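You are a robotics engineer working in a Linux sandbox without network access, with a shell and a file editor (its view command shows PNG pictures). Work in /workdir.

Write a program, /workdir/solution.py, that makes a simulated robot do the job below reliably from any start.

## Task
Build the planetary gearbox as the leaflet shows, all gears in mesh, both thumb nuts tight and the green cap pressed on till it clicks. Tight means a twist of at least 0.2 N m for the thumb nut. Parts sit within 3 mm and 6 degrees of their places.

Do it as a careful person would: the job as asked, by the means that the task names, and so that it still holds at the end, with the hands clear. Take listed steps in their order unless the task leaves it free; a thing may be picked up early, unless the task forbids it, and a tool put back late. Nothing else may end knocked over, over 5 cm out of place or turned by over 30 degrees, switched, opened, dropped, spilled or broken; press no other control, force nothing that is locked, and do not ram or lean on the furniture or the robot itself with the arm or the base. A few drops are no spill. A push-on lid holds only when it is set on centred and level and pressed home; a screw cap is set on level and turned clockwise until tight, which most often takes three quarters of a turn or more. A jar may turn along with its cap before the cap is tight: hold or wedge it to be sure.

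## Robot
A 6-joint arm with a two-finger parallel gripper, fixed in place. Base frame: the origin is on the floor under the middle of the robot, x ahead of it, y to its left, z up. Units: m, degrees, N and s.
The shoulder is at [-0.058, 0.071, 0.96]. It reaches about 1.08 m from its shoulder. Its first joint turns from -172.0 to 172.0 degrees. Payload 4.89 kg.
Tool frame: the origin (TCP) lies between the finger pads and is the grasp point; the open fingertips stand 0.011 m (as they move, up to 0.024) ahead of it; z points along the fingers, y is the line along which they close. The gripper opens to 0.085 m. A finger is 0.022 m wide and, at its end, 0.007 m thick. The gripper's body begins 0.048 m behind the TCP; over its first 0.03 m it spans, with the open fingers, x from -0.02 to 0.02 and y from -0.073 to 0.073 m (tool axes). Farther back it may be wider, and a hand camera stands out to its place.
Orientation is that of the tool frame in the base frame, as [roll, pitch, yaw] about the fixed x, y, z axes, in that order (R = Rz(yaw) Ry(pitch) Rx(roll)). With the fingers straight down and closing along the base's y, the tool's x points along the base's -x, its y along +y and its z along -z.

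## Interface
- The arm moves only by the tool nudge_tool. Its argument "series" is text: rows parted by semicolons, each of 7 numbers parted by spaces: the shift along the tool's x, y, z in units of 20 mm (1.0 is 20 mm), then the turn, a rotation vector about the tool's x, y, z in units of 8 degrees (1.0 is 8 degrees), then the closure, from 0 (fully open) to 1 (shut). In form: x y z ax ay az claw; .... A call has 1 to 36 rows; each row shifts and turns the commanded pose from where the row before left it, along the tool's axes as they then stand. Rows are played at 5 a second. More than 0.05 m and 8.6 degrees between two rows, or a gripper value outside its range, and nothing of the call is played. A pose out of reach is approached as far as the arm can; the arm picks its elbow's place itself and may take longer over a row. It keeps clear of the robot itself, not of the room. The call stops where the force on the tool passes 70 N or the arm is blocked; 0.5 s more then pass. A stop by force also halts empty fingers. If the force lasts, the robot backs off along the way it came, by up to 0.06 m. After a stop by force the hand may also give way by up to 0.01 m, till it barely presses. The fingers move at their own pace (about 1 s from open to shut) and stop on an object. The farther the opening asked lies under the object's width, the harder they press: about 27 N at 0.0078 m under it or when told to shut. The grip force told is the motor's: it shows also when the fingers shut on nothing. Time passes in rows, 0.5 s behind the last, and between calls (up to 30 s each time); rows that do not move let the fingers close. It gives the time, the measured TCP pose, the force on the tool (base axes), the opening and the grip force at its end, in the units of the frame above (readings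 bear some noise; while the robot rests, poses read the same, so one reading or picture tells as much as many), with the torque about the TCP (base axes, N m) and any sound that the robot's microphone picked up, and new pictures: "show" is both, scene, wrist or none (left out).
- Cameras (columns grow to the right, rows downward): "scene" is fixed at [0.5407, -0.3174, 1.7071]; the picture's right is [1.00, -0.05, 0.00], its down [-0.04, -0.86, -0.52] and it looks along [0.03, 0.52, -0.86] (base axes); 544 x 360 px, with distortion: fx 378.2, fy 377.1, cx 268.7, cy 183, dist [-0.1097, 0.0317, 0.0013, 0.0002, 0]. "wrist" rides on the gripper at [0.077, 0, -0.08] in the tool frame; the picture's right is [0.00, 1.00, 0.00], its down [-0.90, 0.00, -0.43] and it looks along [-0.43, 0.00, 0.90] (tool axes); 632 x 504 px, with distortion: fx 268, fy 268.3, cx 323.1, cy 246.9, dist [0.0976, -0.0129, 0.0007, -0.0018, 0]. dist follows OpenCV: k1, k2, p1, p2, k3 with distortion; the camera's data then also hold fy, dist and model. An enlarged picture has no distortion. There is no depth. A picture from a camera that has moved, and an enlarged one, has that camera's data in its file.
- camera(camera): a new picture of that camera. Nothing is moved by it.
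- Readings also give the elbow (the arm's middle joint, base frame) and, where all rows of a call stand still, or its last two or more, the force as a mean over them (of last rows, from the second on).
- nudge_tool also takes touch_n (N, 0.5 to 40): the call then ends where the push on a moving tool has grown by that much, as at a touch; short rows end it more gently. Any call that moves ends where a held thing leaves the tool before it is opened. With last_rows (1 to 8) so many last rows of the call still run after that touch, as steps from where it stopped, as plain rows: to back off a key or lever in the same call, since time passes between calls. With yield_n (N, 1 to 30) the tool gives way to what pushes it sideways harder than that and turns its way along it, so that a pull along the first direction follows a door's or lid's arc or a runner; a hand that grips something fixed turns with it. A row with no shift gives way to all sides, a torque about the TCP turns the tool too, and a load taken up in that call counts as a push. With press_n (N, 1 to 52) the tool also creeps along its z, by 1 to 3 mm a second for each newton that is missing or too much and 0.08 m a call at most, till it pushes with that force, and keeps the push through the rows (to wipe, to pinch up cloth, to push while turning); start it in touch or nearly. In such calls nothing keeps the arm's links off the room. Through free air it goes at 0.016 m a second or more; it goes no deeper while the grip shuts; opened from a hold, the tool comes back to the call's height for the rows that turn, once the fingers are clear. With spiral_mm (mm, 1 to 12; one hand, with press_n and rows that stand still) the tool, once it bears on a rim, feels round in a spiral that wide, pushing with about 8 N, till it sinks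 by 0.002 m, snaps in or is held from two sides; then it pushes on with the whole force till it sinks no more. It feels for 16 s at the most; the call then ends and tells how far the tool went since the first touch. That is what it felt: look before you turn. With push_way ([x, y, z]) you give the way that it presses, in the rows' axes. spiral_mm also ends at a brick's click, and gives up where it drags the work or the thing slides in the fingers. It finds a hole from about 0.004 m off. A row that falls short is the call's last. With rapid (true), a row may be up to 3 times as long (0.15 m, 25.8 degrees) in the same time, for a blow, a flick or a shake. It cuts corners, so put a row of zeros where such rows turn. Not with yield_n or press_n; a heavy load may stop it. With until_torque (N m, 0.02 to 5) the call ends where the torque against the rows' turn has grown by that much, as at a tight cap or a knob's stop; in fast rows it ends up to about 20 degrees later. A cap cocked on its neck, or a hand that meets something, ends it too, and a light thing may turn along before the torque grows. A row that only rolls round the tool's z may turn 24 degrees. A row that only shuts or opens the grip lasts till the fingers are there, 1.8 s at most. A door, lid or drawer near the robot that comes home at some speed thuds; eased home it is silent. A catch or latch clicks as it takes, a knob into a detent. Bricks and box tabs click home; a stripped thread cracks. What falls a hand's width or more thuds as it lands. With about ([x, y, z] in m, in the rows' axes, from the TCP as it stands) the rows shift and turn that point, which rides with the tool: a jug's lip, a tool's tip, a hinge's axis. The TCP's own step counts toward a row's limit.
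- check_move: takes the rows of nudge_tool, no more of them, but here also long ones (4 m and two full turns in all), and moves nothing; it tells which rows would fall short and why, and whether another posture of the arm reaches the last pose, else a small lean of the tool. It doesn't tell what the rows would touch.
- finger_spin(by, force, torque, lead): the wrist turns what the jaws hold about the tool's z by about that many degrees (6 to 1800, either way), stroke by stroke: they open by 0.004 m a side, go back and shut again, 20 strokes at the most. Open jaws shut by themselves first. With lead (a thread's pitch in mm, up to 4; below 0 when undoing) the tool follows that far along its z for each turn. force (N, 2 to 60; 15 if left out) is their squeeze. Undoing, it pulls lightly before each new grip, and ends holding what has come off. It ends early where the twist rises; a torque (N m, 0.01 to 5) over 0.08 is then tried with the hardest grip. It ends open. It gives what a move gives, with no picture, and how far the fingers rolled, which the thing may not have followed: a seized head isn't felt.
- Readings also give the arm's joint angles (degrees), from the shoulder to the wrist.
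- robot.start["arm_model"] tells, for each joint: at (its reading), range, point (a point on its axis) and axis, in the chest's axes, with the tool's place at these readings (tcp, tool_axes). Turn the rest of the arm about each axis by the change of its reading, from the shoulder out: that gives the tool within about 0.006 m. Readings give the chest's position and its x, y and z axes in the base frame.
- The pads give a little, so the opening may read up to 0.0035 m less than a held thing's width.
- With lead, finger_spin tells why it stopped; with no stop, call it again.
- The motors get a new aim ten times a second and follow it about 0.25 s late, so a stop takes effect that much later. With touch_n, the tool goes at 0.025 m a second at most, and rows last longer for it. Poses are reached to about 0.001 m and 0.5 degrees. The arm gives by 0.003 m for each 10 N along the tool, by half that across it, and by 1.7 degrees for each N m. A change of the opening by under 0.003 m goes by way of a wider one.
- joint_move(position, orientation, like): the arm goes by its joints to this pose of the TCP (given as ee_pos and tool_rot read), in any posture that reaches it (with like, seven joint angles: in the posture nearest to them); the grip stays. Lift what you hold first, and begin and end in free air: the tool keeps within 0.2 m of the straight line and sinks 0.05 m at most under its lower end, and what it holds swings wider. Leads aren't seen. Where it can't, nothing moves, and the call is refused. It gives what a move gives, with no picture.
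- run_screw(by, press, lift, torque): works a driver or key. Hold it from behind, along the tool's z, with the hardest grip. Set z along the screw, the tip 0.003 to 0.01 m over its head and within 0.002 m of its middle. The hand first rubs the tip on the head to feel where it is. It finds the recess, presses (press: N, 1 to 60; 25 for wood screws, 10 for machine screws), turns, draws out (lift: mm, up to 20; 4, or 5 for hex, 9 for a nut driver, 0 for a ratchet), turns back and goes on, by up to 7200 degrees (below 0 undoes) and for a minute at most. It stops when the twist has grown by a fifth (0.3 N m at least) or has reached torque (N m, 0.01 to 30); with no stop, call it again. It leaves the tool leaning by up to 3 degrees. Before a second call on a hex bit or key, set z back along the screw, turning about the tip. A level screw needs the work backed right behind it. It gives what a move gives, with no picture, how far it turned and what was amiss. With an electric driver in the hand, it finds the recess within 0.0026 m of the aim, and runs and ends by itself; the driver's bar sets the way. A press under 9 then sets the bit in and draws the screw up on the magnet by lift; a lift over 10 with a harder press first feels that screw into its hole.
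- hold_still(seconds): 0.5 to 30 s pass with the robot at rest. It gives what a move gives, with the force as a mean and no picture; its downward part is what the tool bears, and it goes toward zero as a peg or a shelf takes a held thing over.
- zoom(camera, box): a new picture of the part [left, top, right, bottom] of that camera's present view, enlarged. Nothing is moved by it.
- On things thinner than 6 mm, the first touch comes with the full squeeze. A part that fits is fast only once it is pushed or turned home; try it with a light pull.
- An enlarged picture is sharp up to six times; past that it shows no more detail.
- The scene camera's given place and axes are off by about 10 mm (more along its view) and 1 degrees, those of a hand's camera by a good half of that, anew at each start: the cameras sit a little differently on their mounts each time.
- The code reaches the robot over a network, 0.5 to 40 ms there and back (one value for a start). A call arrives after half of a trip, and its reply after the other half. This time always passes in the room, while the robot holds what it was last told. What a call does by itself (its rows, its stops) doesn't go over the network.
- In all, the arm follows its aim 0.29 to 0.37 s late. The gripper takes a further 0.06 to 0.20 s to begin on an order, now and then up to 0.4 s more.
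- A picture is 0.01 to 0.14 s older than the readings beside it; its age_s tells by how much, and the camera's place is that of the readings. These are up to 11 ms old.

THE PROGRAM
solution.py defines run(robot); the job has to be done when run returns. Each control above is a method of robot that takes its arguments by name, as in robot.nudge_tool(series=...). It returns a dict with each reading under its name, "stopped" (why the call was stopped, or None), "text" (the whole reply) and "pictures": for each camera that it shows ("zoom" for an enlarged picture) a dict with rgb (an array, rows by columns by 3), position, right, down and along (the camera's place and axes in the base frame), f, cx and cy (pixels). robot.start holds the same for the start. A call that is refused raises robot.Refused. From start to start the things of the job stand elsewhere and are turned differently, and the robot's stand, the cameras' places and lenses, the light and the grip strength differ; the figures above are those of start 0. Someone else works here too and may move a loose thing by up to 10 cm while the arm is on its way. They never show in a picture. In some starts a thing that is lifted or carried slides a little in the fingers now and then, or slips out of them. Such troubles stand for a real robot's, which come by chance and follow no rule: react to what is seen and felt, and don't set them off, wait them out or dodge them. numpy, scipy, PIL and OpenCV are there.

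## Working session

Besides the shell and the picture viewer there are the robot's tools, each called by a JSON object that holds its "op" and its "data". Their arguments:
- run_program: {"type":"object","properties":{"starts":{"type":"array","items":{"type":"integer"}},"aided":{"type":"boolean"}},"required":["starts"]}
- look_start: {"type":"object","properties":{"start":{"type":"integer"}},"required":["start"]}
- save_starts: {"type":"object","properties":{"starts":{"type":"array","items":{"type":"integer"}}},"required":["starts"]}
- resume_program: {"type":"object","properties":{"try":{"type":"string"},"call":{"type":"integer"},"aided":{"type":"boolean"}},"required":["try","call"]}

Start 0 reads:
time_s: 0.0
ee_pos: [0.1537, 0.4182, 1.0445]
tool_rot: [180.0, 0.0, 180.0]
ft_force: [-0.4, -0.3, 1.2]
wrist_torque: [0.01, 0.01, -0.01]
width: 0.0852
grip_force: 0.1
joint angles: [59.2, -10.0, 0.0, 113.6, 103.6, 90.0, 59.1]
elbow: [0.0178, -0.0605, 1.3775]
chest position: [0.0, -0.0001, 0.9599]
chest axes: [[1.0, 0.0, 0.0], [0.0, 1.0, 0.0], [0.0, 0.0, 1.0]]
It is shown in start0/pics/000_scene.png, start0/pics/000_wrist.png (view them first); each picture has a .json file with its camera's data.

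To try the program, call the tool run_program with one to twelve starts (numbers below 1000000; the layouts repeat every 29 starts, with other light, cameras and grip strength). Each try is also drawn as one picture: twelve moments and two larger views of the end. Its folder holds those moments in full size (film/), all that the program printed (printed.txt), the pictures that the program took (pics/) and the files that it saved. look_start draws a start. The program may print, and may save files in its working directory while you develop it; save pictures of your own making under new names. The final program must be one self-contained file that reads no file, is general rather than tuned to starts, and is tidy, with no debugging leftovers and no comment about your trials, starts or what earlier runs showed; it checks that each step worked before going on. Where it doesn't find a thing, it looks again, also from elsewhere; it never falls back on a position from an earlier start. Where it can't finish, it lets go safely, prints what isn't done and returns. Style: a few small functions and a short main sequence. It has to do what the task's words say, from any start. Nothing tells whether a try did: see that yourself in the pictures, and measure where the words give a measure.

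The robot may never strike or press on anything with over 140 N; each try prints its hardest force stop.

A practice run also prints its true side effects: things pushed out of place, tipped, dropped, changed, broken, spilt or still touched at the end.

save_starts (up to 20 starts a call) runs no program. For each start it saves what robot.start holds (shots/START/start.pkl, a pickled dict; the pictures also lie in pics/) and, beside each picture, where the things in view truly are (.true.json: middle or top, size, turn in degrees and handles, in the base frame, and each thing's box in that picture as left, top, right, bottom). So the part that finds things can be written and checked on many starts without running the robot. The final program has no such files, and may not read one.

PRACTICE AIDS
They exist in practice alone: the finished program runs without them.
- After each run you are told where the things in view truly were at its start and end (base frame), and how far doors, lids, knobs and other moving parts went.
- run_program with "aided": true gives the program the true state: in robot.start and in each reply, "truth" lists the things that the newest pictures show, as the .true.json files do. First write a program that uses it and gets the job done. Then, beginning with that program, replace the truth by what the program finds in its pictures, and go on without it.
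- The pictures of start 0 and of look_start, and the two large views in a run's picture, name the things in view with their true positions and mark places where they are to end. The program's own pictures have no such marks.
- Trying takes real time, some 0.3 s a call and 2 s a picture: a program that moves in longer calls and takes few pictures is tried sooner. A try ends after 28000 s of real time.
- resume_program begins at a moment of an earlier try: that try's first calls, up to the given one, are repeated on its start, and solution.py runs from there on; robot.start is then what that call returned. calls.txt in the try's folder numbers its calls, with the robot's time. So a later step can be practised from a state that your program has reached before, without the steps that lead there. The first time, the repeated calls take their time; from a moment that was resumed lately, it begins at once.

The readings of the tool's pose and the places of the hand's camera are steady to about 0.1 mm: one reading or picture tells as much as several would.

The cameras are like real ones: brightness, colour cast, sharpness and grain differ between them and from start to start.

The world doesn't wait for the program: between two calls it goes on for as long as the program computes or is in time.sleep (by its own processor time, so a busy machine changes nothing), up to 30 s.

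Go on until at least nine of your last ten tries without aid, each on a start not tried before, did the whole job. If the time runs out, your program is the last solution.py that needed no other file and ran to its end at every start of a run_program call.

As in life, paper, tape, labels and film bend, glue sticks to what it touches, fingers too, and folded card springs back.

```bash
cd /workdir; ls -laR . | head -50; cat start0/pics/*.json; nproc; free -g; python3 -c "import cv2, scipy, numpy; print(cv2.__version__, scipy.__version__, numpy.__version__)"
```

```text
.:
total 16
drwxr-xr-x  4 agent agent 4096 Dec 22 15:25 .
drwxr-xr-x 22 root  root  4096 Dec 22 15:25 ..
drwxr-xr-x  2 agent agent 4096 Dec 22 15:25 pics
drwxr-xr-x  3 agent agent 4096 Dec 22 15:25 start0

./pics:
total 8
drwxr-xr-x 2 agent agent 4096 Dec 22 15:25 .
drwxr-xr-x 4 agent agent 4096 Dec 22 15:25 ..

./start0:
total 12
drwxr-xr-x 3 agent agent 4096 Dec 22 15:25 .
drwxr-xr-x 4 agent agent 4096 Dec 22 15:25 ..
drwxr-xr-x 2 agent agent 4096 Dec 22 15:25 pics

./start0/pics:
total 680
drwxr-xr-x 2 agent agent   4096 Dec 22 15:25 .
drwxr-xr-x 3 agent agent   4096 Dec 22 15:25 ..
-rw-r--r-- 1 agent agent    276 Jan  1  1970 000_scene.json
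-rw-r--r-- 1 agent agent 298713 Jan  1  1970 000_scene.png
-rw-r--r-- 1 agent agent    274 Jan  1  1970 000_wrist.json
-rw-r--r-- 1 agent agent 379514 Jan  1  1970 000_wrist.png
{"position": [0.5407, -0.3174, 1.7071], "right": [0.9987, -0.0518, 0.0], "down": [-0.0443, -0.8551, -0.5166], "along": [0.0268, 0.5159, -0.8562], "f": 378.2, "cx": 268.7, "cy": 183.0, "fy": 377.1, "dist": [-0.1097, 0.0317, 0.0013, 0.0002, 0], "model": "radial", "age_s": 0.03}{"position": [0.0766, 0.4169, 1.1234], "right": [-0.0007, 1.0, 0.0005], "down": [0.9028, 0.0004, 0.4302], "along": [0.4302, 0.0007, -0.9028], "f": 268.0, "cx": 323.1, "cy": 246.9, "fy": 268.3, "dist": [0.0976, -0.0129, 0.0007, -0.0018, 0], "model": "radial", "age_s": 0.031}2
               total        used        free      shared  buff/cache   available
Mem:               3           0           3           0           0           3
Swap:              0           0           0
4.12.0 1.16.1 2.3.5
```

View /workdir/start0/pics/000_scene.png

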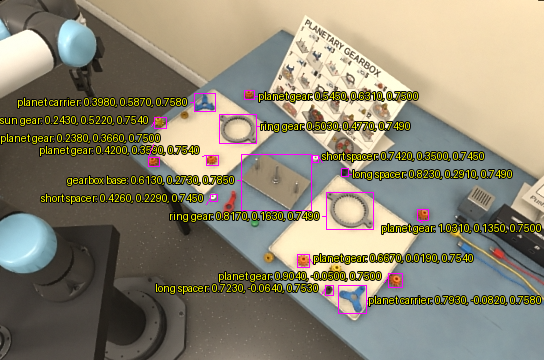

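View /workdir/start0/pics/000_wrist.png

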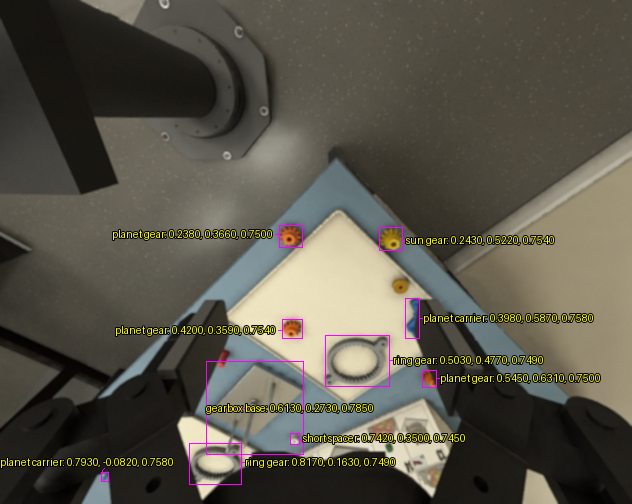

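{"op": "save_starts", "data": {"starts": [0,1,2,3,4,5,6,7,8,9,10,11,12,13,14,15,16,17,18,19]}}

```text
shots/0: start.pkl, pics/000_scene.true.json, pics/000_wrist.true.json
shots/1: start.pkl, pics/000_scene.true.json, pics/000_wrist.true.json
shots/2: start.pkl, pics/000_scene.true.json, pics/000_wrist.true.json
shots/3: start.pkl, pics/000_scene.true.json, pics/000_wrist.true.json
shots/4: start.pkl, pics/000_scene.true.json, pics/000_wrist.true.json
shots/5: start.pkl, pics/000_scene.true.json, pics/000_wrist.true.json
shots/6: start.pkl, pics/000_scene.true.json, pics/000_wrist.true.json
shots/7: start.pkl, pics/000_scene.true.json, pics/000_wrist.true.json
shots/8: start.pkl, pics/000_scene.true.json, pics/000_wrist.true.json
shots/9: start.pkl, pics/000_scene.true.json, pics/000_wrist.true.json
shots/10: start.pkl, pics/000_scene.true.json, pics/000_wrist.true.json
shots/11: start.pkl, pics/000_scene.true.json, pics/000_wrist.true.json
shots/12: start.pkl, pics/000_scene.true.json, pics/000_wrist.true.json
shots/13: start.pkl, pics/000_scene.true.json, pics/000_wrist.true.json
shots/14: start.pkl, pics/000_scene.true.json, pics/000_wrist.true.json
shots/15: start.pkl, pics/000_scene.true.json, pics/000_wrist.true.json
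shots/16: start.pkl, pics/000_scene.true.json, pics/000_wrist.true.json
shots/17: start.pkl, pics/000_scene.true.json, pics/000_wrist.true.json
shots/18: start.pkl, pics/000_scene.true.json, pics/000_wrist.true.json
shots/19: start.pkl, pics/000_scene.true.json, pics/000_wrist.true.json
```

```bash
cd /workdir; ls -R shots | head -30; cat shots/0/pics/*scene*.true.json; echo; python3 -c "
import pickle
d=pickle.load(open('shots/0/start.pkl','rb'))
for k,v in d.items():
    if k!='pictures': print(k,v)
for k,v in d['pictures'].items():
    print(k,{a:b for a,b in v.items() if a!='rgb'})
"
```

```text
shots:
0
1
10
11
12
13
14
15
16
17
18
19
2
3
4
5
6
7
8
9

shots/0:
pics
start.pkl

shots/0/pics:
000_scene.json
000_scene.png
000_scene.true.json
{"time_s": 0.0, "things": [{"name": "gearbox base", "centre": [0.613, 0.273, 0.785], "size": [0.176, 0.116, 0.091], "yaw": -39.0, "tilt": 0, "foot_top_z": [0.74, 0.831], "box": [241, 154, 311, 210]}, {"name": "planet carrier", "centre": [0.398, 0.587, 0.758], "size": [0.07, 0.063, 0.028], "yaw": -120.0, "tilt": 0, "foot_top_z": [0.744, 0.772], "box": [194, 93, 215, 111]}, {"name": "short spacer", "centre": [0.742, 0.35, 0.745], "size": [0.018, 0.018, 0.011], "yaw": 7.0, "tilt": 0, "foot_top_z": [0.74, 0.751], "box": [312, 155, 318, 162]}, {"name": "short spacer", "centre": [0.426, 0.229, 0.745], "size": [0.018, 0.018, 0.011], "yaw": -129.0, "tilt": 0, "foot_top_z": [0.74, 0.751], "box": [210, 194, 217, 201]}, {"name": "ring gear", "centre": [0.503, 0.477, 0.749], "size": [0.16, 0.109, 0.011], "yaw": -45.0, "tilt": 0, "foot_top_z": [0.744, 0.755], "box": [219, 114, 256, 143]}, {"name": "planet gear", "centre": [0.545, 0.631, 0.75], "size": [0.034, 0.034, 0.02], "yaw": 22.0, "tilt": 0, "foot_top_z": [0.74, 0.76], "box": [244, 90, 254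, 99]}, {"name": "planet gear", "centre": [0.42, 0.359, 0.754], "size": [0.034, 0.034, 0.02], "yaw": 158.0, "tilt": 0, "foot_top_z": [0.744, 0.764], "box": [206, 155, 218, 165]}, {"name": "planet gear", "centre": [0.238, 0.366, 0.75], "size": [0.034, 0.034, 0.02], "yaw": -2.0, "tilt": 0, "foot_top_z": [0.74, 0.76], "box": [148, 157, 159, 166]}, {"name": "sun gear", "centre": [0.243, 0.522, 0.754], "size": [0.034, 0.034, 0.029], "yaw": -86.0, "tilt": 0, "foot_top_z": [0.74, 0.769], "box": [154, 117, 166, 128]}, {"name": "planet carrier", "centre": [0.793, -0.082, 0.758], "size": [0.07, 0.063, 0.028], "yaw": -49.0, "tilt": 0, "foot_top_z": [0.744, 0.772], "box": [338, 285, 366, 313]}, {"name": "long spacer", "centre": [0.723, -0.064, 0.753], "size": [0.018, 0.018, 0.018], "yaw": 163.0, "tilt": 0, "foot_top_z": [0.744, 0.762], "box": [325, 285, 333, 295]}, {"name": "long spacer", "centre": [0.823, 0.291, 0.749], "size": [0.018, 0.018, 0.018], "yaw": 109.0, "tilt": 0, "foot_top_z": [0.74, 0.758], "box": [341, 168, 348, 176]}, {"name": "ring gear", "centre": [0.817, 0.163, 0.749], "size": [0.16, 0.109, 0.011], "yaw": -45.0, "tilt": 0, "foot_top_z": [0.744, 0.755], "box": [326, 192, 373, 229]}, {"name": "planet gear", "centre": [0.904, -0.05, 0.75], "size": [0.034, 0.034, 0.02], "yaw": 167.0, "tilt": 0, "foot_top_z": [0.74, 0.76], "box": [388, 273, 402, 287]}, {"name": "planet gear", "centre": [0.667, 0.019, 0.754], "size": [0.034, 0.034, 0.02], "yaw": -48.0, "tilt": 0, "foot_top_z": [0.744, 0.764], "box": [297, 254, 309, 267]}, {"name": "planet gear", "centre": [1.031, 0.135, 0.75], "size": [0.034, 0.034, 0.02], "yaw": -63.0, "tilt": 0, "foot_top_z": [0.74, 0.76], "box": [417, 209, 428, 220]}]}
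stopped None
text time_s: 0.0
ee_pos: [0.1537, 0.4182, 1.0445]
tool_rot: [180.0, 0.0, 180.0]
ft_force: [-0.4, -0.3, 1.2]
wrist_torque: [0.01, 0.01, -0.01]
width: 0.0852
grip_force: 0.1
joint angles: [59.2, -10.0, 0.0, 113.6, 103.6, 90.0, 59.1]
elbow: [0.0178, -0.0605, 1.3775]
chest position: [0.0, -0.0001, 0.9599]
chest axes: [[1.0, 0.0, 0.0], [0.0, 1.0, 0.0], [0.0, 0.0, 1.0]]
time_s 0.0
ee_pos [0.1537, 0.4182, 1.0445]
tool_rot [180.0, 0.0, 180.0]
ft_force [-0.4, -0.3, 1.2]
wrist_torque [0.01, 0.01, -0.01]
width 0.0852
grip_force 0.1
joint angles [59.2, -10.0, 0.0, 113.6, 103.6, 90.0, 59.1]
elbow [0.0178, -0.0605, 1.3775]
chest position [0.0, -0.0001, 0.9599]
chest axes [[1.0, 0.0, 0.0], [0.0, 1.0, 0.0], [0.0, 0.0, 1.0]]
arm_model {'at': [59.15, -10.04, 0.0, 113.61, 103.58, 90.0, 59.15], 'range': [[-170.0, 170.0], [-95.0, 112.0], [0.0, 0.0], [2.0, 164.0], [-66.0, 273.0], [-170.0, 170.0], [-175.0, 175.0]], 'point': [[0.06, 0.0, 0.0], [-0.0585, 0.0708, 0.0], [-0.0585, 0.0708, 0.0], [0.016, -0.06, 0.4185], [0.2114, 0.2671, 0.3265], [0.1023, 0.3322, 0.3265], [0.1536, 0.4181, 0.2265]], 'axis': [[0.0, 0.0, 1.0], [-0.8585, 0.5127, 0.0], [0.0, 0.0, 0.0], [-0.8585, 0.5127, 0.0], [0.8585, -0.5127, 0.0], [-0.5127, -0.8585, -0.0001], [0.0, 0.0001, -1.0]], 'slides': [False, False, False, False, False, False, False], 'tcp': [0.1536, 0.4181, 0.0844], 'tool_axes': [[-1.0, -0.0001, 0.0], [-0.0001, 1.0, 0.0001], [0.0, 0.0001, -1.0]]}
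scene {'position': array([ 0.5407, -0.3174,  1.7071]), 'right': array([ 0.9987, -0.0518,  0.    ]), 'down': array([-0.0443, -0.8551, -0.5166]), 'along': array([ 0.0268,  0.5159, -0.8562]), 'f': 378.2, 'cx': 268.7, 'cy': 183.0, 'fy': 377.1, 'dist': array([-0.1097,  0.0317,  0.0013,  0.0002,  0.    ]), 'model': 'radial', 'age_s': 0.03}
wrist {'position': array([0.0766, 0.4169, 1.1234]), 'right': array([-7.e-04,  1.e+00,  5.e-04]), 'down': array([9.028e-01, 4.000e-04, 4.302e-01]), 'along': array([ 4.302e-01,  7.000e-04, -9.028e-01]), 'f': 268.0, 'cx': 323.1, 'cy': 246.9, 'fy': 268.3, 'dist': array([ 0.0976, -0.0129,  0.0007, -0.0018,  0.    ]), 'model': 'radial', 'age_s': 0.031}
```

```bash
cd /workdir; cat > solution.py <<'E'
import pickle, json
def run(robot):
    print(json.dumps(robot.start.get('truth')))
    for box in ([265,10,425,160],[290,10,380,70],[340,40,430,100],[270,45,360,105],[320,85,410,145],[230,150,320,210],[200,185,290,265],[300,255,390,315],[140,85,260,165]):
        r=robot.zoom(camera='scene',box=box)
        print(r['text'], {k:(v if k!='rgb' else v.shape) for k,v in r['pictures']['zoom'].items()})
        print(json.dumps(r.get('truth')))
E
```

```text
(no output)
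```

{"op": "run_program", "data": {"starts": [0], "aided": true}}

```text
start 0: the program ran to its end; ended at 0 s after 9 calls; force stops 0; side effects: none; picture: runs/002_start0/film.png
truly, at the start (base frame, m): gearbox base middle [0.613, 0.273, 0.785], turned -39.0 degrees; planet carrier middle [0.398, 0.587, 0.758], turned -120.0 degrees; short spacer middle [0.742, 0.35, 0.745], turned 7.0 degrees; short spacer middle [0.426, 0.229, 0.745], turned -129.0 degrees; ring gear middle [0.503, 0.477, 0.749], turned -45.0 degrees; planet gear middle [0.545, 0.631, 0.75], turned 22.0 degrees; planet gear middle [0.42, 0.359, 0.754], turned 158.0 degrees; planet gear middle [0.238, 0.366, 0.75], turned -2.0 degrees; sun gear middle [0.243, 0.522, 0.754], turned -86.0 degrees; planet carrier middle [0.793, -0.082, 0.758], turned -49.0 degrees; long spacer middle [0.723, -0.064, 0.753], turned 163.0 degrees; long spacer middle [0.823, 0.291, 0.749], turned 109.0 degrees; ring gear middle [0.817, 0.163, 0.749], turned -45.0 degrees; planet gear middle [0.904, -0.05, 0.75], turned 167.0 degrees; planet gear middle [0.667, 0.019, 0.754], turned -48.0 degrees; planet gear middle [1.031, 0.135, 0.75], turned -63.0 degrees
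truly, at the end (base frame, m): gearbox base middle [0.613, 0.273, 0.785], turned -39.0 degrees; planet carrier middle [0.398, 0.587, 0.758], turned -120.0 degrees; short spacer middle [0.742, 0.35, 0.745], turned 7.0 degrees; short spacer middle [0.426, 0.229, 0.745], turned -129.0 degrees; ring gear middle [0.503, 0.477, 0.749], turned -45.0 degrees; planet gear middle [0.545, 0.631, 0.75], turned 22.0 degrees; planet gear middle [0.42, 0.359, 0.754], turned 158.0 degrees; planet gear middle [0.238, 0.366, 0.75], turned -2.0 degrees; sun gear middle [0.243, 0.522, 0.754], turned -86.0 degrees; planet carrier middle [0.793, -0.082, 0.758], turned -49.0 degrees; long spacer middle [0.723, -0.064, 0.753], turned 163.0 degrees; long spacer middle [0.823, 0.291, 0.749], turned 109.0 degrees; ring gear middle [0.817, 0.163, 0.749], turned -45.0 degrees; planet gear middle [0.904, -0.05, 0.75], turned 167.0 degrees; planet gear middle [0.667, 0.019, 0.754], turned -48.0 degrees; planet gear middle [1.031, 0.135, 0.75], turned -63.0 degrees
  1.7071]), 'right': array([ 0.9987, -0.0518,  0.    ]), 'down': array([-0.0443, -0.8551, -0.5166]), 'along': array([ 0.0268,  0.5159, -0.8562]), 'f': 1645.0, 'cx': 576.6, 'cy': 436.9, 'age_s': 0.04, 'rgb': (358, 544, 3)}
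[{"name": "gearbox base", "centre": [0.613, 0.273, 0.785], "size": [0.176, 0.116, 0.091], "yaw": -39.0, "tilt": 0, "foot_top_z": [0.74, 0.831]}, {"name": "planet carrier", "centre": [0.398, 0.587, 0.758], "size": [0.07, 0.063, 0.028], "yaw": -120.0, "tilt": 0, "foot_top_z": [0.744, 0.772]}, {"name": "short spacer", "centre": [0.742, 0.35, 0.745], "size": [0.018, 0.018, 0.011], "yaw": 7.0, "tilt": 0, "foot_top_z": [0.74, 0.751]}, {"name": "short spacer", "centre": [0.426, 0.229, 0.745], "size": [0.018, 0.018, 0.011], "yaw": -129.0, "tilt": 0, "foot_top_z": [0.74, 0.751]}, {"name": "ring gear", "centre": [0.503, 0.477, 0.749], "size": [0.16, 0.109, 0.011], "yaw": -45.0, "tilt": 0, "foot_top_z": [0.744, 0.755]}, {"name": "planet gear", "centre": [0.545, 0.631, 0.75], "size": [0.034, 0.034, 0.02], "yaw": 22.0, "tilt": 0, "foot_top_z": [0.74, 0.76]}, {"name": "planet gear", "centre": [0.42, 0.359, 0.754], "size": [0.034, 0.034, 0.02], "yaw": 158.0, "tilt": 0, "foot_top_z": [0.744, 0.764]}, {"name": "planet gear", "centre": [0.238, 0.366, 0.75], "size": [0.034, 0.034, 0.02], "yaw": -2.0, "tilt": 0, "foot_top_z": [0.74, 0.76]}, {"name": "sun gear", "centre": [0.243, 0.522, 0.754], "size": [0.034, 0.034, 0.029], "yaw": -86.0, "tilt": 0, "foot_top_z": [0.74, 0.769]}, {"name": "planet carrier", "centre": [0.793, -0.082, 0.758], "size": [0.07, 0.063, 0.028], "yaw": -49.0, "tilt": 0, "foot_top_z": [0.744, 0.772]}, {"name": "long spacer", "centre": [0.723, -0.064, 0.753], "size": [0.018, 0.018, 0.018], "yaw": 163.0, "tilt": 0, "foot_top_z": [0.744, 0.762]}, {"name": "long spacer", "centre": [0.823, 0.291, 0.749], "size": [0.018, 0.018, 0.018], "yaw": 109.0, "tilt": 0, "foot_top_z": [0.74, 0.758]}, {"name": "ring gear", "centre": [0.817, 0.163, 0.749], "size": [0.16, 0.109, 0.011], "yaw":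 -45.0, "tilt": 0, "foot_top_z": [0.744, 0.755]}, {"name": "planet gear", "centre": [0.904, -0.05, 0.75], "size": [0.034, 0.034, 0.02], "yaw": 167.0, "tilt": 0, "foot_top_z": [0.74, 0.76]}, {"name": "planet gear", "centre": [0.667, 0.019, 0.754], "size": [0.034, 0.034, 0.02], "yaw": -48.0, "tilt": 0, "foot_top_z": [0.744, 0.764]}, {"name": "planet gear", "centre": [1.031, 0.135, 0.75], "size": [0.034, 0.034, 0.02], "yaw": -63.0, "tilt": 0, "foot_top_z": [0.74, 0.76]}]
```

```bash
cd /workdir; ls -R runs | head -60; head -c 1500 runs/002_start0/printed.txt | tail -c 100; grep -v '^\[{' runs/002_start0/printed.txt | head -20; cat runs/002_start0/calls.txt
```

```text
runs:
002_start0

runs/002_start0:
calls.txt
film
film.png
pics
printed.txt
solution.py

runs/002_start0/film:
00_0s.png
01_0s.png
02_0s.png
03_0s.png
04_0s.png
05_0s.png
06_0s.png
07_0s.png
08_0s.png
09_0s.png
10_0s.png
11_0s.png

runs/002_start0/pics:
000_scene.json
000_scene.png
000_wrist.json
000_wrist.png
001_zoom.json
001_zoom.png
002_zoom.json
002_zoom.png
003_zoom.json
003_zoom.png
004_zoom.json
004_zoom.png
005_zoom.json
005_zoom.png
006_zoom.json
006_zoom.png
007_zoom.json
007_zoom.png
008_zoom.json
008_zoom.png
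009_zoom.json
009_zoom.png
_top_z": [0.744, 0.772]}, {"name": "long spacer", "centre": [0.723, -0.064, 0.753], "size": [0.018, 2.27 times; it has an f, cx and cy of its own {'position': array([ 0.5407, -0.3174,  1.7071]), 'right': array([ 0.9987, -0.0518,  0.    ]), 'down': array([-0.0443, -0.8551, -0.5166]), 'along': array([ 0.0268,  0.5159, -0.8562]), 'f': 857.5, 'cx': 91.5, 'cy': 410.7, 'age_s': 0.05, 'rgb': (358, 544, 3)}
5.52 times; it has an f, cx and cy of its own {'position': array([ 0.5407, -0.3174,  1.7071]), 'right': array([ 0.9987, -0.0518,  0.    ]), 'down': array([-0.0443, -0.8551, -0.5166]), 'along': array([ 0.0268,  0.5159, -0.8562]), 'f': 2086.6, 'cx': -104.8, 'cy': 990.6, 'age_s': 0.047, 'rgb': (358, 544, 3)}
5.53 times; it has an f, cx and cy of its own {'position': array([ 0.5407, -0.3174,  1.7071]), 'right': array([ 0.9987, -0.0518,  0.    ]), 'down': array([-0.0443, -0.8551, -0.5166]), 'along': array([ 0.0268,  0.5159, -0.8562]), 'f': 2092.2, 'cx': -389.5, 'cy': 823.4, 'age_s': 0.033, 'rgb': (358, 544, 3)}
5.70 times; it has an f, cx and cy of its own {'position': array([ 0.5407, -0.3174,  1.7071]), 'right': array([ 0.9987, -0.0518,  0.    ]), 'down': array([-0.0443, -0.8551, -0.5166]), 'along': array([ 0.0268,  0.5159, -0.8562]), 'f': 2157.0, 'cx': 2.1, 'cy': 807.0, 'age_s': 0.03, 'rgb': (358, 544, 3)}
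5.74 times; it has an f, cx and cy of its own {'position': array([ 0.5407, -0.3174,  1.7071]), 'right': array([ 0.9987, -0.0518,  0.    ]), 'down': array([-0.0443, -0.8551, -0.5166]), 'along': array([ 0.0268,  0.5159, -0.8562]), 'f': 2169.3, 'cx': -290.6, 'cy': 577.6, 'age_s': 0.05, 'rgb': (358, 544, 3)}
5.94 times; it has an f, cx and cy of its own {'position': array([ 0.5407, -0.3174,  1.7071]), 'right': array([ 0.9987, -0.0518,  0.    ]), 'down': array([-0.0443, -0.8551, -0.5166]), 'along': array([ 0.0268,  0.5159, -0.8562]), 'f': 2245.6, 'cx': 234.3, 'cy': 196.9, 'age_s': 0.037, 'rgb': (358, 544, 3)}
4.44 times; it has an f, cx and cy of its own {'position': array([ 0.5407, -0.3174,  1.7071]), 'right': array([ 0.9987, -0.0518,  0.    ]), 'down': array([-0.0443, -0.8551, -0.5166]), 'along': array([ 0.0268,  0.5159, -0.8562]), 'f': 1677.4, 'cx': 378.1, 'cy': -9.1, 'age_s': 0.023, 'rgb': (358, 544, 3)}
5.70 times; it has an f, cx and cy of its own {'position': array([ 0.5407, -0.3174,  1.7071]), 'right': array([ 0.9987, -0.0518,  0.    ]), 'down': array([-0.0443, -0.8551, -0.5166]), 'along': array([ 0.0268,  0.5159, -0.8562]), 'f': 2154.0, 'cx': -171.2, 'cy': -413.0, 'age_s': 0.02, 'rgb': (358, 544, 3)}
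4.35 times; it has an f, cx and cy of its own {'position': array([ 0.5407, -0.3174,  1.7071]), 'right': array([ 0.9987, -0.0518,  0.    ]), 'down': array([-0.0443, -0.8551, -0.5166]), 'along': array([ 0.0268,  0.5159, -0.8562]), 'f': 1645.0, 'cx': 576.6, 'cy': 436.9, 'age_s': 0.04, 'rgb': (358, 544, 3)}
1 0.0 s zoom
2 0.1 s zoom
3 0.1 s zoom
4 0.1 s zoom
5 0.1 s zoom
6 0.1 s zoom
7 0.2 s zoom
8 0.2 s zoom
9 0.2 s zoom
```

```bash
cd /workdir; cat > mont.py <<'E'
import sys,cv2,numpy as np
out=sys.argv[1]; cols=int(sys.argv[2]); sc=float(sys.argv[3]); fs=sys.argv[4:]
ims=[cv2.imread(f) for f in fs]
ims=[cv2.resize(i,None,fx=sc,fy=sc,interpolation=cv2.INTER_CUBIC if sc>1 else cv2.INTER_AREA) for i in ims]
h=max(i.shape[0] for i in ims); w=max(i.shape[1] for i in ims)
rows=(len(ims)+cols-1)//cols
M=np.zeros((rows*h,cols*w,3),np.uint8)
for k,i in enumerate(ims):
    r,c=divmod(k,cols); M[r*h:r*h+i.shape[0],c*w:c*w+i.shape[1]]=i
cv2.imwrite(out,M)
E
mkdir -p v; P=runs/002_start0/pics; python3 mont.py v/a.png 2 1.5 $P/00[2345]_zoom.png; python3 mont.py v/b.png 2 1.3 $P/00[6789]_zoom.png;python3 mont.py v/c.png 1 2 $P/001_zoom.png
```

```text
(no output)
```

View /workdir/v/c.png

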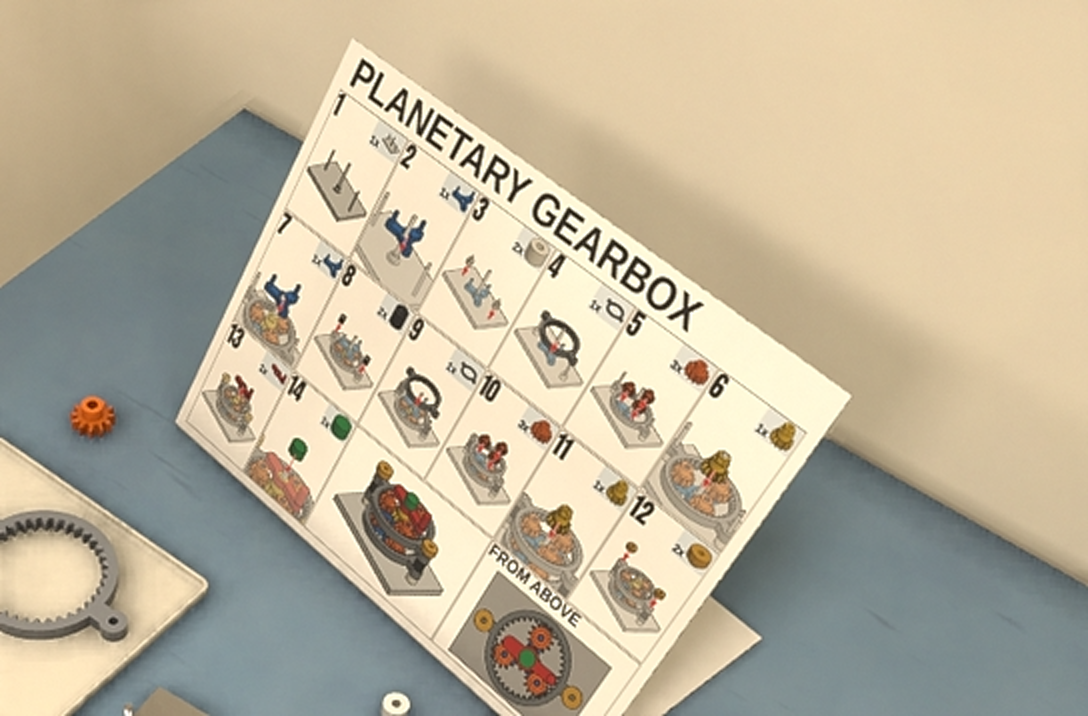

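View /workdir/v/a.png

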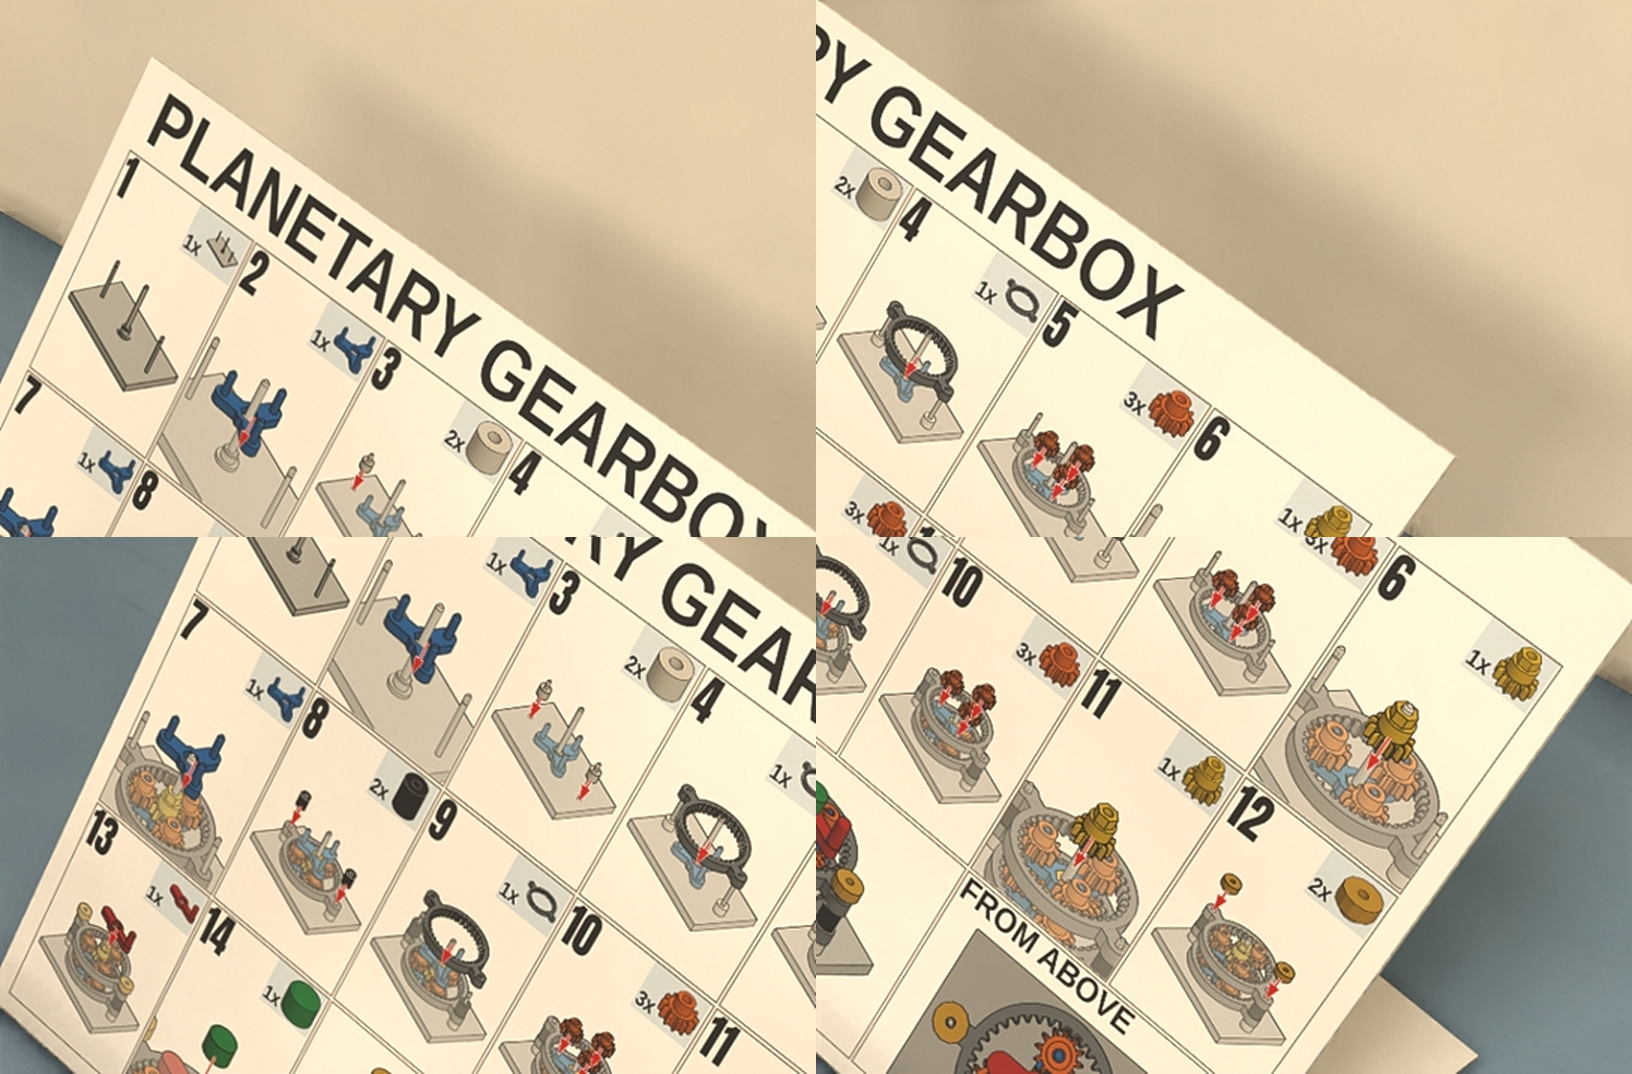

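View /workdir/v/b.png

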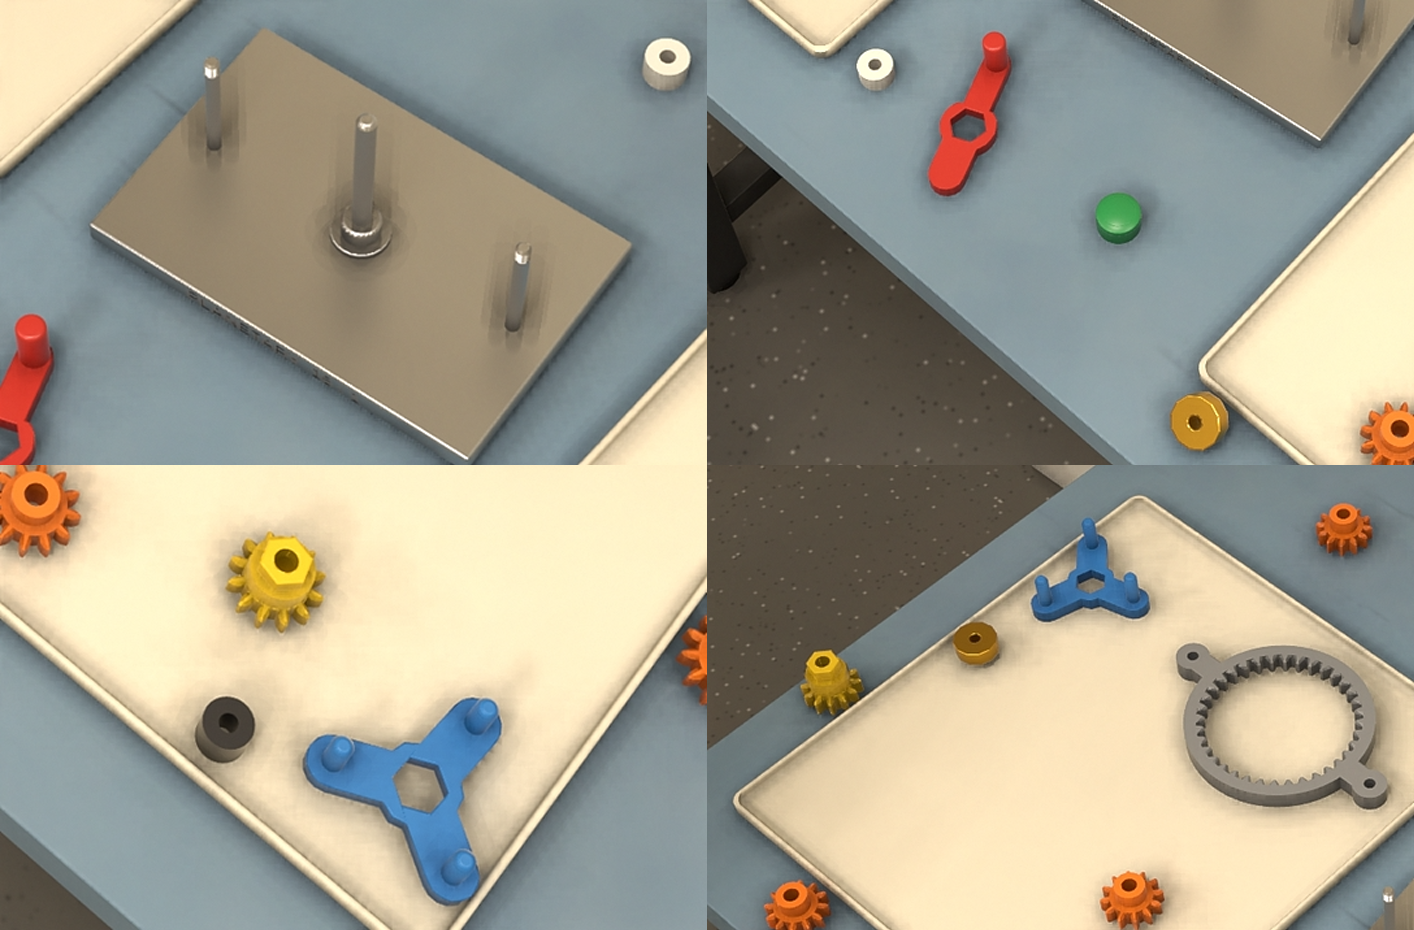

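```bash
cd /workdir; python3 - <<'E'
import pickle,cv2
for s in range(20):
    d=pickle.load(open(f'shots/{s}/start.pkl','rb'))
    for c in ('scene','wrist'):
        cv2.imwrite(f'v/s{s:02d}_{c}.png',d['pictures'][c]['rgb'][:,:,::-1])
    p=d['pictures']['scene']; w=d['pictures']['wrist']
    print(s,d['ee_pos'],d['tool_rot'],d['joint angles'],d['chest position'],p['position'],p['along'],p['f'],p['rgb'].shape,w['f'],w['rgb'].shape,w['position']-d['ee_pos'],w['along'], list(d['pictures']))
E
python3 mont.py v/a.png 3 1 v/s0[1-9]_scene.png;  python3 mont.py v/b.png 3 1 v/s1[0-8]_scene.png
```

```text
0 [0.1537, 0.4182, 1.0445] [180.0, 0.0, 180.0] [59.2, -10.0, 0.0, 113.6, 103.6, 90.0, 59.1] [0.0, -0.0001, 0.9599] [ 0.5407 -0.3174  1.7071] [ 0.0268  0.5159 -0.8562] 378.2 (360, 544, 3) 268.0 (504, 632, 3) [-0.0771 -0.0013  0.0789] [ 4.302e-01  7.000e-04 -9.028e-01] ['scene', 'wrist']
1 [0.5951, -0.0787, 1.0441] [-180.0, 0.0, -180.0] [-22.7, 5.9, 0.0, 98.3, 104.3, 90.0, -22.7] [-0.0001, -0.0001, 0.9599] [0.1598 1.1962 1.7425] [ 0.3656 -0.6201 -0.6941] 413.3 (360, 544, 3) 268.0 (504, 632, 3) [-0.0764  0.0012  0.0792] [ 4.289e-01  1.000e-04 -9.034e-01] ['scene', 'wrist']
2 [0.2886, 0.4458, 1.1137] [-180.0, 0.0, -180.0] [47.4, -1.1, 0.0, 95.4, 94.3, 90.0, 47.4] [-0.0, -0.0001, 0.96] [ 0.6348 -0.584   1.4999] [ 0.      0.761  -0.6488] 367.9 (360, 544, 3) 268.0 (504, 632, 3) [-0.0781  0.0011  0.0782] [ 4.304e-01 -9.000e-04 -9.026e-01] ['scene', 'wrist']
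3 [0.4559, 0.2011, 1.1134] [-180.0, 0.0, -180.0] [9.4, -9.2, 0.0, 102.7, 93.6, 90.0, 9.4] [0.0, 0.0001, 0.96] [ 0.6983 -0.4103  1.6067] [-0.1358  0.5764 -0.8058] 370.1 (360, 544, 3) 268.0 (504, 632, 3) [-0.0758 -0.0004  0.0793] [ 4.313e-01 -2.000e-04 -9.022e-01] ['scene', 'wrist']
4 [0.4803, 0.3136, 1.0639] [-180.0, -0.1, -180.0] [21.9, 3.1, 0.0, 98.4, 101.5, 89.9, 21.8] [-0.0, -0.0, 0.96] [ 0.737  -0.5104  1.4199] [-0.2351  0.7444 -0.625 ] 374.3 (360, 544, 3) 268.0 (504, 632, 3) [-0.0775  0.0009  0.079 ] [ 4.295e-01  3.000e-04 -9.031e-01] ['scene', 'wrist']
5 [0.5224, -0.061, 1.0151] [180.0, 0.0, 180.0] [-24.2, -3.2, 0.0, 112.2, 108.9, 90.0, -24.2] [0.0001, -0.0, 0.9601] [-0.0461  0.3369  1.6143] [ 0.6171  0.0015 -0.7869] 323.4 (360, 544, 3) 268.0 (504, 632, 3) [-0.0783  0.0003  0.0789] [ 0.4321 -0.001  -0.9018] ['scene', 'wrist']
6 [0.5303, 0.3194, 1.0859] [-180.0, 0.1, -180.0] [20.5, 8.6, 0.0, 89.1, 97.8, 90.0, 20.5] [-0.0001, 0.0, 0.96] [ 0.747  -0.491   1.5663] [-0.1011  0.6792 -0.7269] 394.6 (360, 544, 3) 268.0 (504, 632, 3) [-0.0762  0.001   0.0787] [ 4.309e-01  9.000e-04 -9.024e-01] ['scene', 'wrist']
7 [0.5142, 0.249, 1.0158] [-180.0, 0.0, -180.0] [13.7, 3.9, 0.0, 104.8, 108.8, 90.0, 13.7] [-0.0, 0.0, 0.9599] [ 0.8816 -0.4795  1.4301] [-0.1321  0.7585 -0.6382] 347.3 (360, 544, 3) 268.0 (504, 632, 3) [-0.0757  0.0006  0.0793] [ 4.306e-01 -7.000e-04 -9.026e-01] ['scene', 'wrist']
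8 [0.3538, 0.435, 1.0414] [180.0, 0.0, -179.9] [41.2, 3.9, 0.0, 101.0, 104.9, 90.0, 41.1] [0.0001, -0.0001, 0.96] [ 0.8012 -0.8803  1.6118] [-0.1192  0.8197 -0.5602] 442.1 (360, 544, 3) 268.0 (504, 632, 3) [-0.0776  0.0004  0.079 ] [ 4.297e-01  2.000e-04 -9.030e-01] ['scene', 'wrist']
9 [0.5416, 0.1438, 1.0258] [179.9, 0.0, 180.0] [1.1, 1.4, 0.0, 106.0, 107.4, 89.9, 1.1] [-0.0, -0.0001, 0.96] [ 0.8704 -0.4411  1.5997] [-0.1462  0.6021 -0.7849] 344.3 (360, 544, 3) 268.0 (504, 632, 3) [-0.0763  0.0007  0.0789] [ 0.43    0.0025 -0.9028] ['scene', 'wrist']
10 [0.449, 0.1824, 1.0984] [180.0, 0.0, -180.0] [7.0, -11.2, 0.0, 106.5, 95.4, 90.0, 6.9] [0.0, 0.0001, 0.9598] [ 0.5785 -0.7102  1.4809] [ 0.0837  0.7801 -0.62  ] 419.0 (360, 544, 3) 268.0 (504, 632, 3) [-0.0775 -0.0009  0.0789] [ 4.319e-01 -8.000e-04 -9.019e-01] ['scene', 'wrist']
11 [0.6006, -0.201, 1.0389] [-180.0, 0.0, -180.0] [-33.8, 11.0, 0.0, 93.2, 104.2, 90.0, -33.9] [0.0001, 0.0, 0.96] [ 0.8951 -0.461   1.5185] [-0.2863  0.6336 -0.7188] 349.2 (360, 544, 3) 268.0 (504, 632, 3) [-0.0771 -0.001   0.079 ] [ 4.307e-01  3.000e-04 -9.025e-01] ['scene', 'wrist']
12 [0.5782, 0.0288, 1.0833] [-180.0, 0.0, -180.0] [-11.8, 1.9, 0.0, 96.8, 98.8, 90.0, -11.8] [-0.0, -0.0, 0.96] [-0.1748  0.2774  1.484 ] [ 0.7316  0.1218 -0.6707] 418.3 (360, 544, 3) 268.0 (504, 632, 3) [-0.0772  0.0014  0.0788] [ 0.4313  0.001  -0.9022] ['scene', 'wrist']
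13 [0.2523, 0.3939, 1.015] [-180.0, 0.0, -179.9] [46.2, -7.4, 0.0, 115.9, 108.5, 90.0, 46.1] [0.0, -0.0001, 0.9599] [ 0.8011 -0.4034  1.5738] [-0.1187  0.6088 -0.7844] 361.7 (360, 544, 3) 268.0 (504, 632, 3) [-0.0762 -0.0011  0.079 ] [ 4.302e-01  3.000e-04 -9.027e-01] ['scene', 'wrist']
14 [0.4754, -0.3753, 1.0886] [180.0, 0.0, 180.0] [-55.9, 7.4, 0.0, 90.0, 97.4, 90.0, -55.9] [-0.0001, -0.0002, 0.96] [0.7158 0.4207 1.5276] [ 0.0384 -0.705  -0.7082] 363.5 (360, 544, 3) 268.0 (504, 632, 3) [-0.0775  0.0012  0.0784] [ 4.307e-01 -3.000e-04 -9.025e-01] ['scene', 'wrist']
15 [0.4191, 0.2305, 1.0216] [-180.0, 0.0, -180.0] [14.4, -9.4, 0.0, 116.6, 107.2, 90.0, 14.4] [-0.0, -0.0, 0.9602] [ 0.7477 -0.3279  1.6501] [ 0.0155  0.5605 -0.828 ] 413.7 (360, 544, 3) 268.0 (504, 632, 3) [-0.0761 -0.0006  0.079 ] [ 0.4314  0.0011 -0.9022] ['scene', 'wrist']
16 [0.3869, 0.2752, 1.0595] [180.0, -0.1, -180.0] [21.8, -10.7, 0.0, 111.8, 101.1, 90.0, 21.8] [0.0, 0.0001, 0.96] [ 0.7918 -0.3272  1.5538] [-0.0891  0.6412 -0.7622] 338.7 (360, 544, 3) 268.0 (504, 632, 3) [-0.0779  0.      0.0792] [ 0.4292  0.0012 -0.9033] ['scene', 'wrist']
17 [0.4912, 0.237, 1.0591] [-180.0, 0.0, -180.0] [13.0, -1.3, 0.0, 103.6, 102.3, 90.0, 13.0] [-0.0001, -0.0, 0.96] [ 0.919  -0.5275  1.4909] [-0.4097  0.6052 -0.6826] 364.9 (360, 544, 3) 268.0 (504, 632, 3) [-0.0774 -0.0007  0.0792] [ 4.319e-01 -4.000e-04 -9.019e-01] ['scene', 'wrist']
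18 [0.4468, 0.385, 1.0328] [180.0, 0.0, -180.0] [30.6, 7.0, 0.0, 98.8, 105.8, 90.0, 30.6] [-0.0001, -0.0001, 0.9601] [ 0.7874 -0.6702  1.3823] [-0.1827  0.7795 -0.5992] 358.7 (360, 544, 3) 268.0 (504, 632, 3) [-0.0756 -0.0002  0.0789] [ 4.289e-01  4.000e-04 -9.034e-01] ['scene', 'wrist']
19 [0.3208, 0.4042, 1.0663] [-180.0, 0.0, -179.9] [41.0, -3.0, 0.0, 104.2, 101.2, 90.0, 40.9] [-0.0001, -0.0, 0.9601] [ 0.918  -0.6713  1.4567] [-0.1688  0.7818 -0.6003] 392.5 (360, 544, 3) 268.0 (504, 632, 3) [-0.0778  0.0006  0.0789] [ 0.4304  0.001  -0.9026] ['scene', 'wrist']
```

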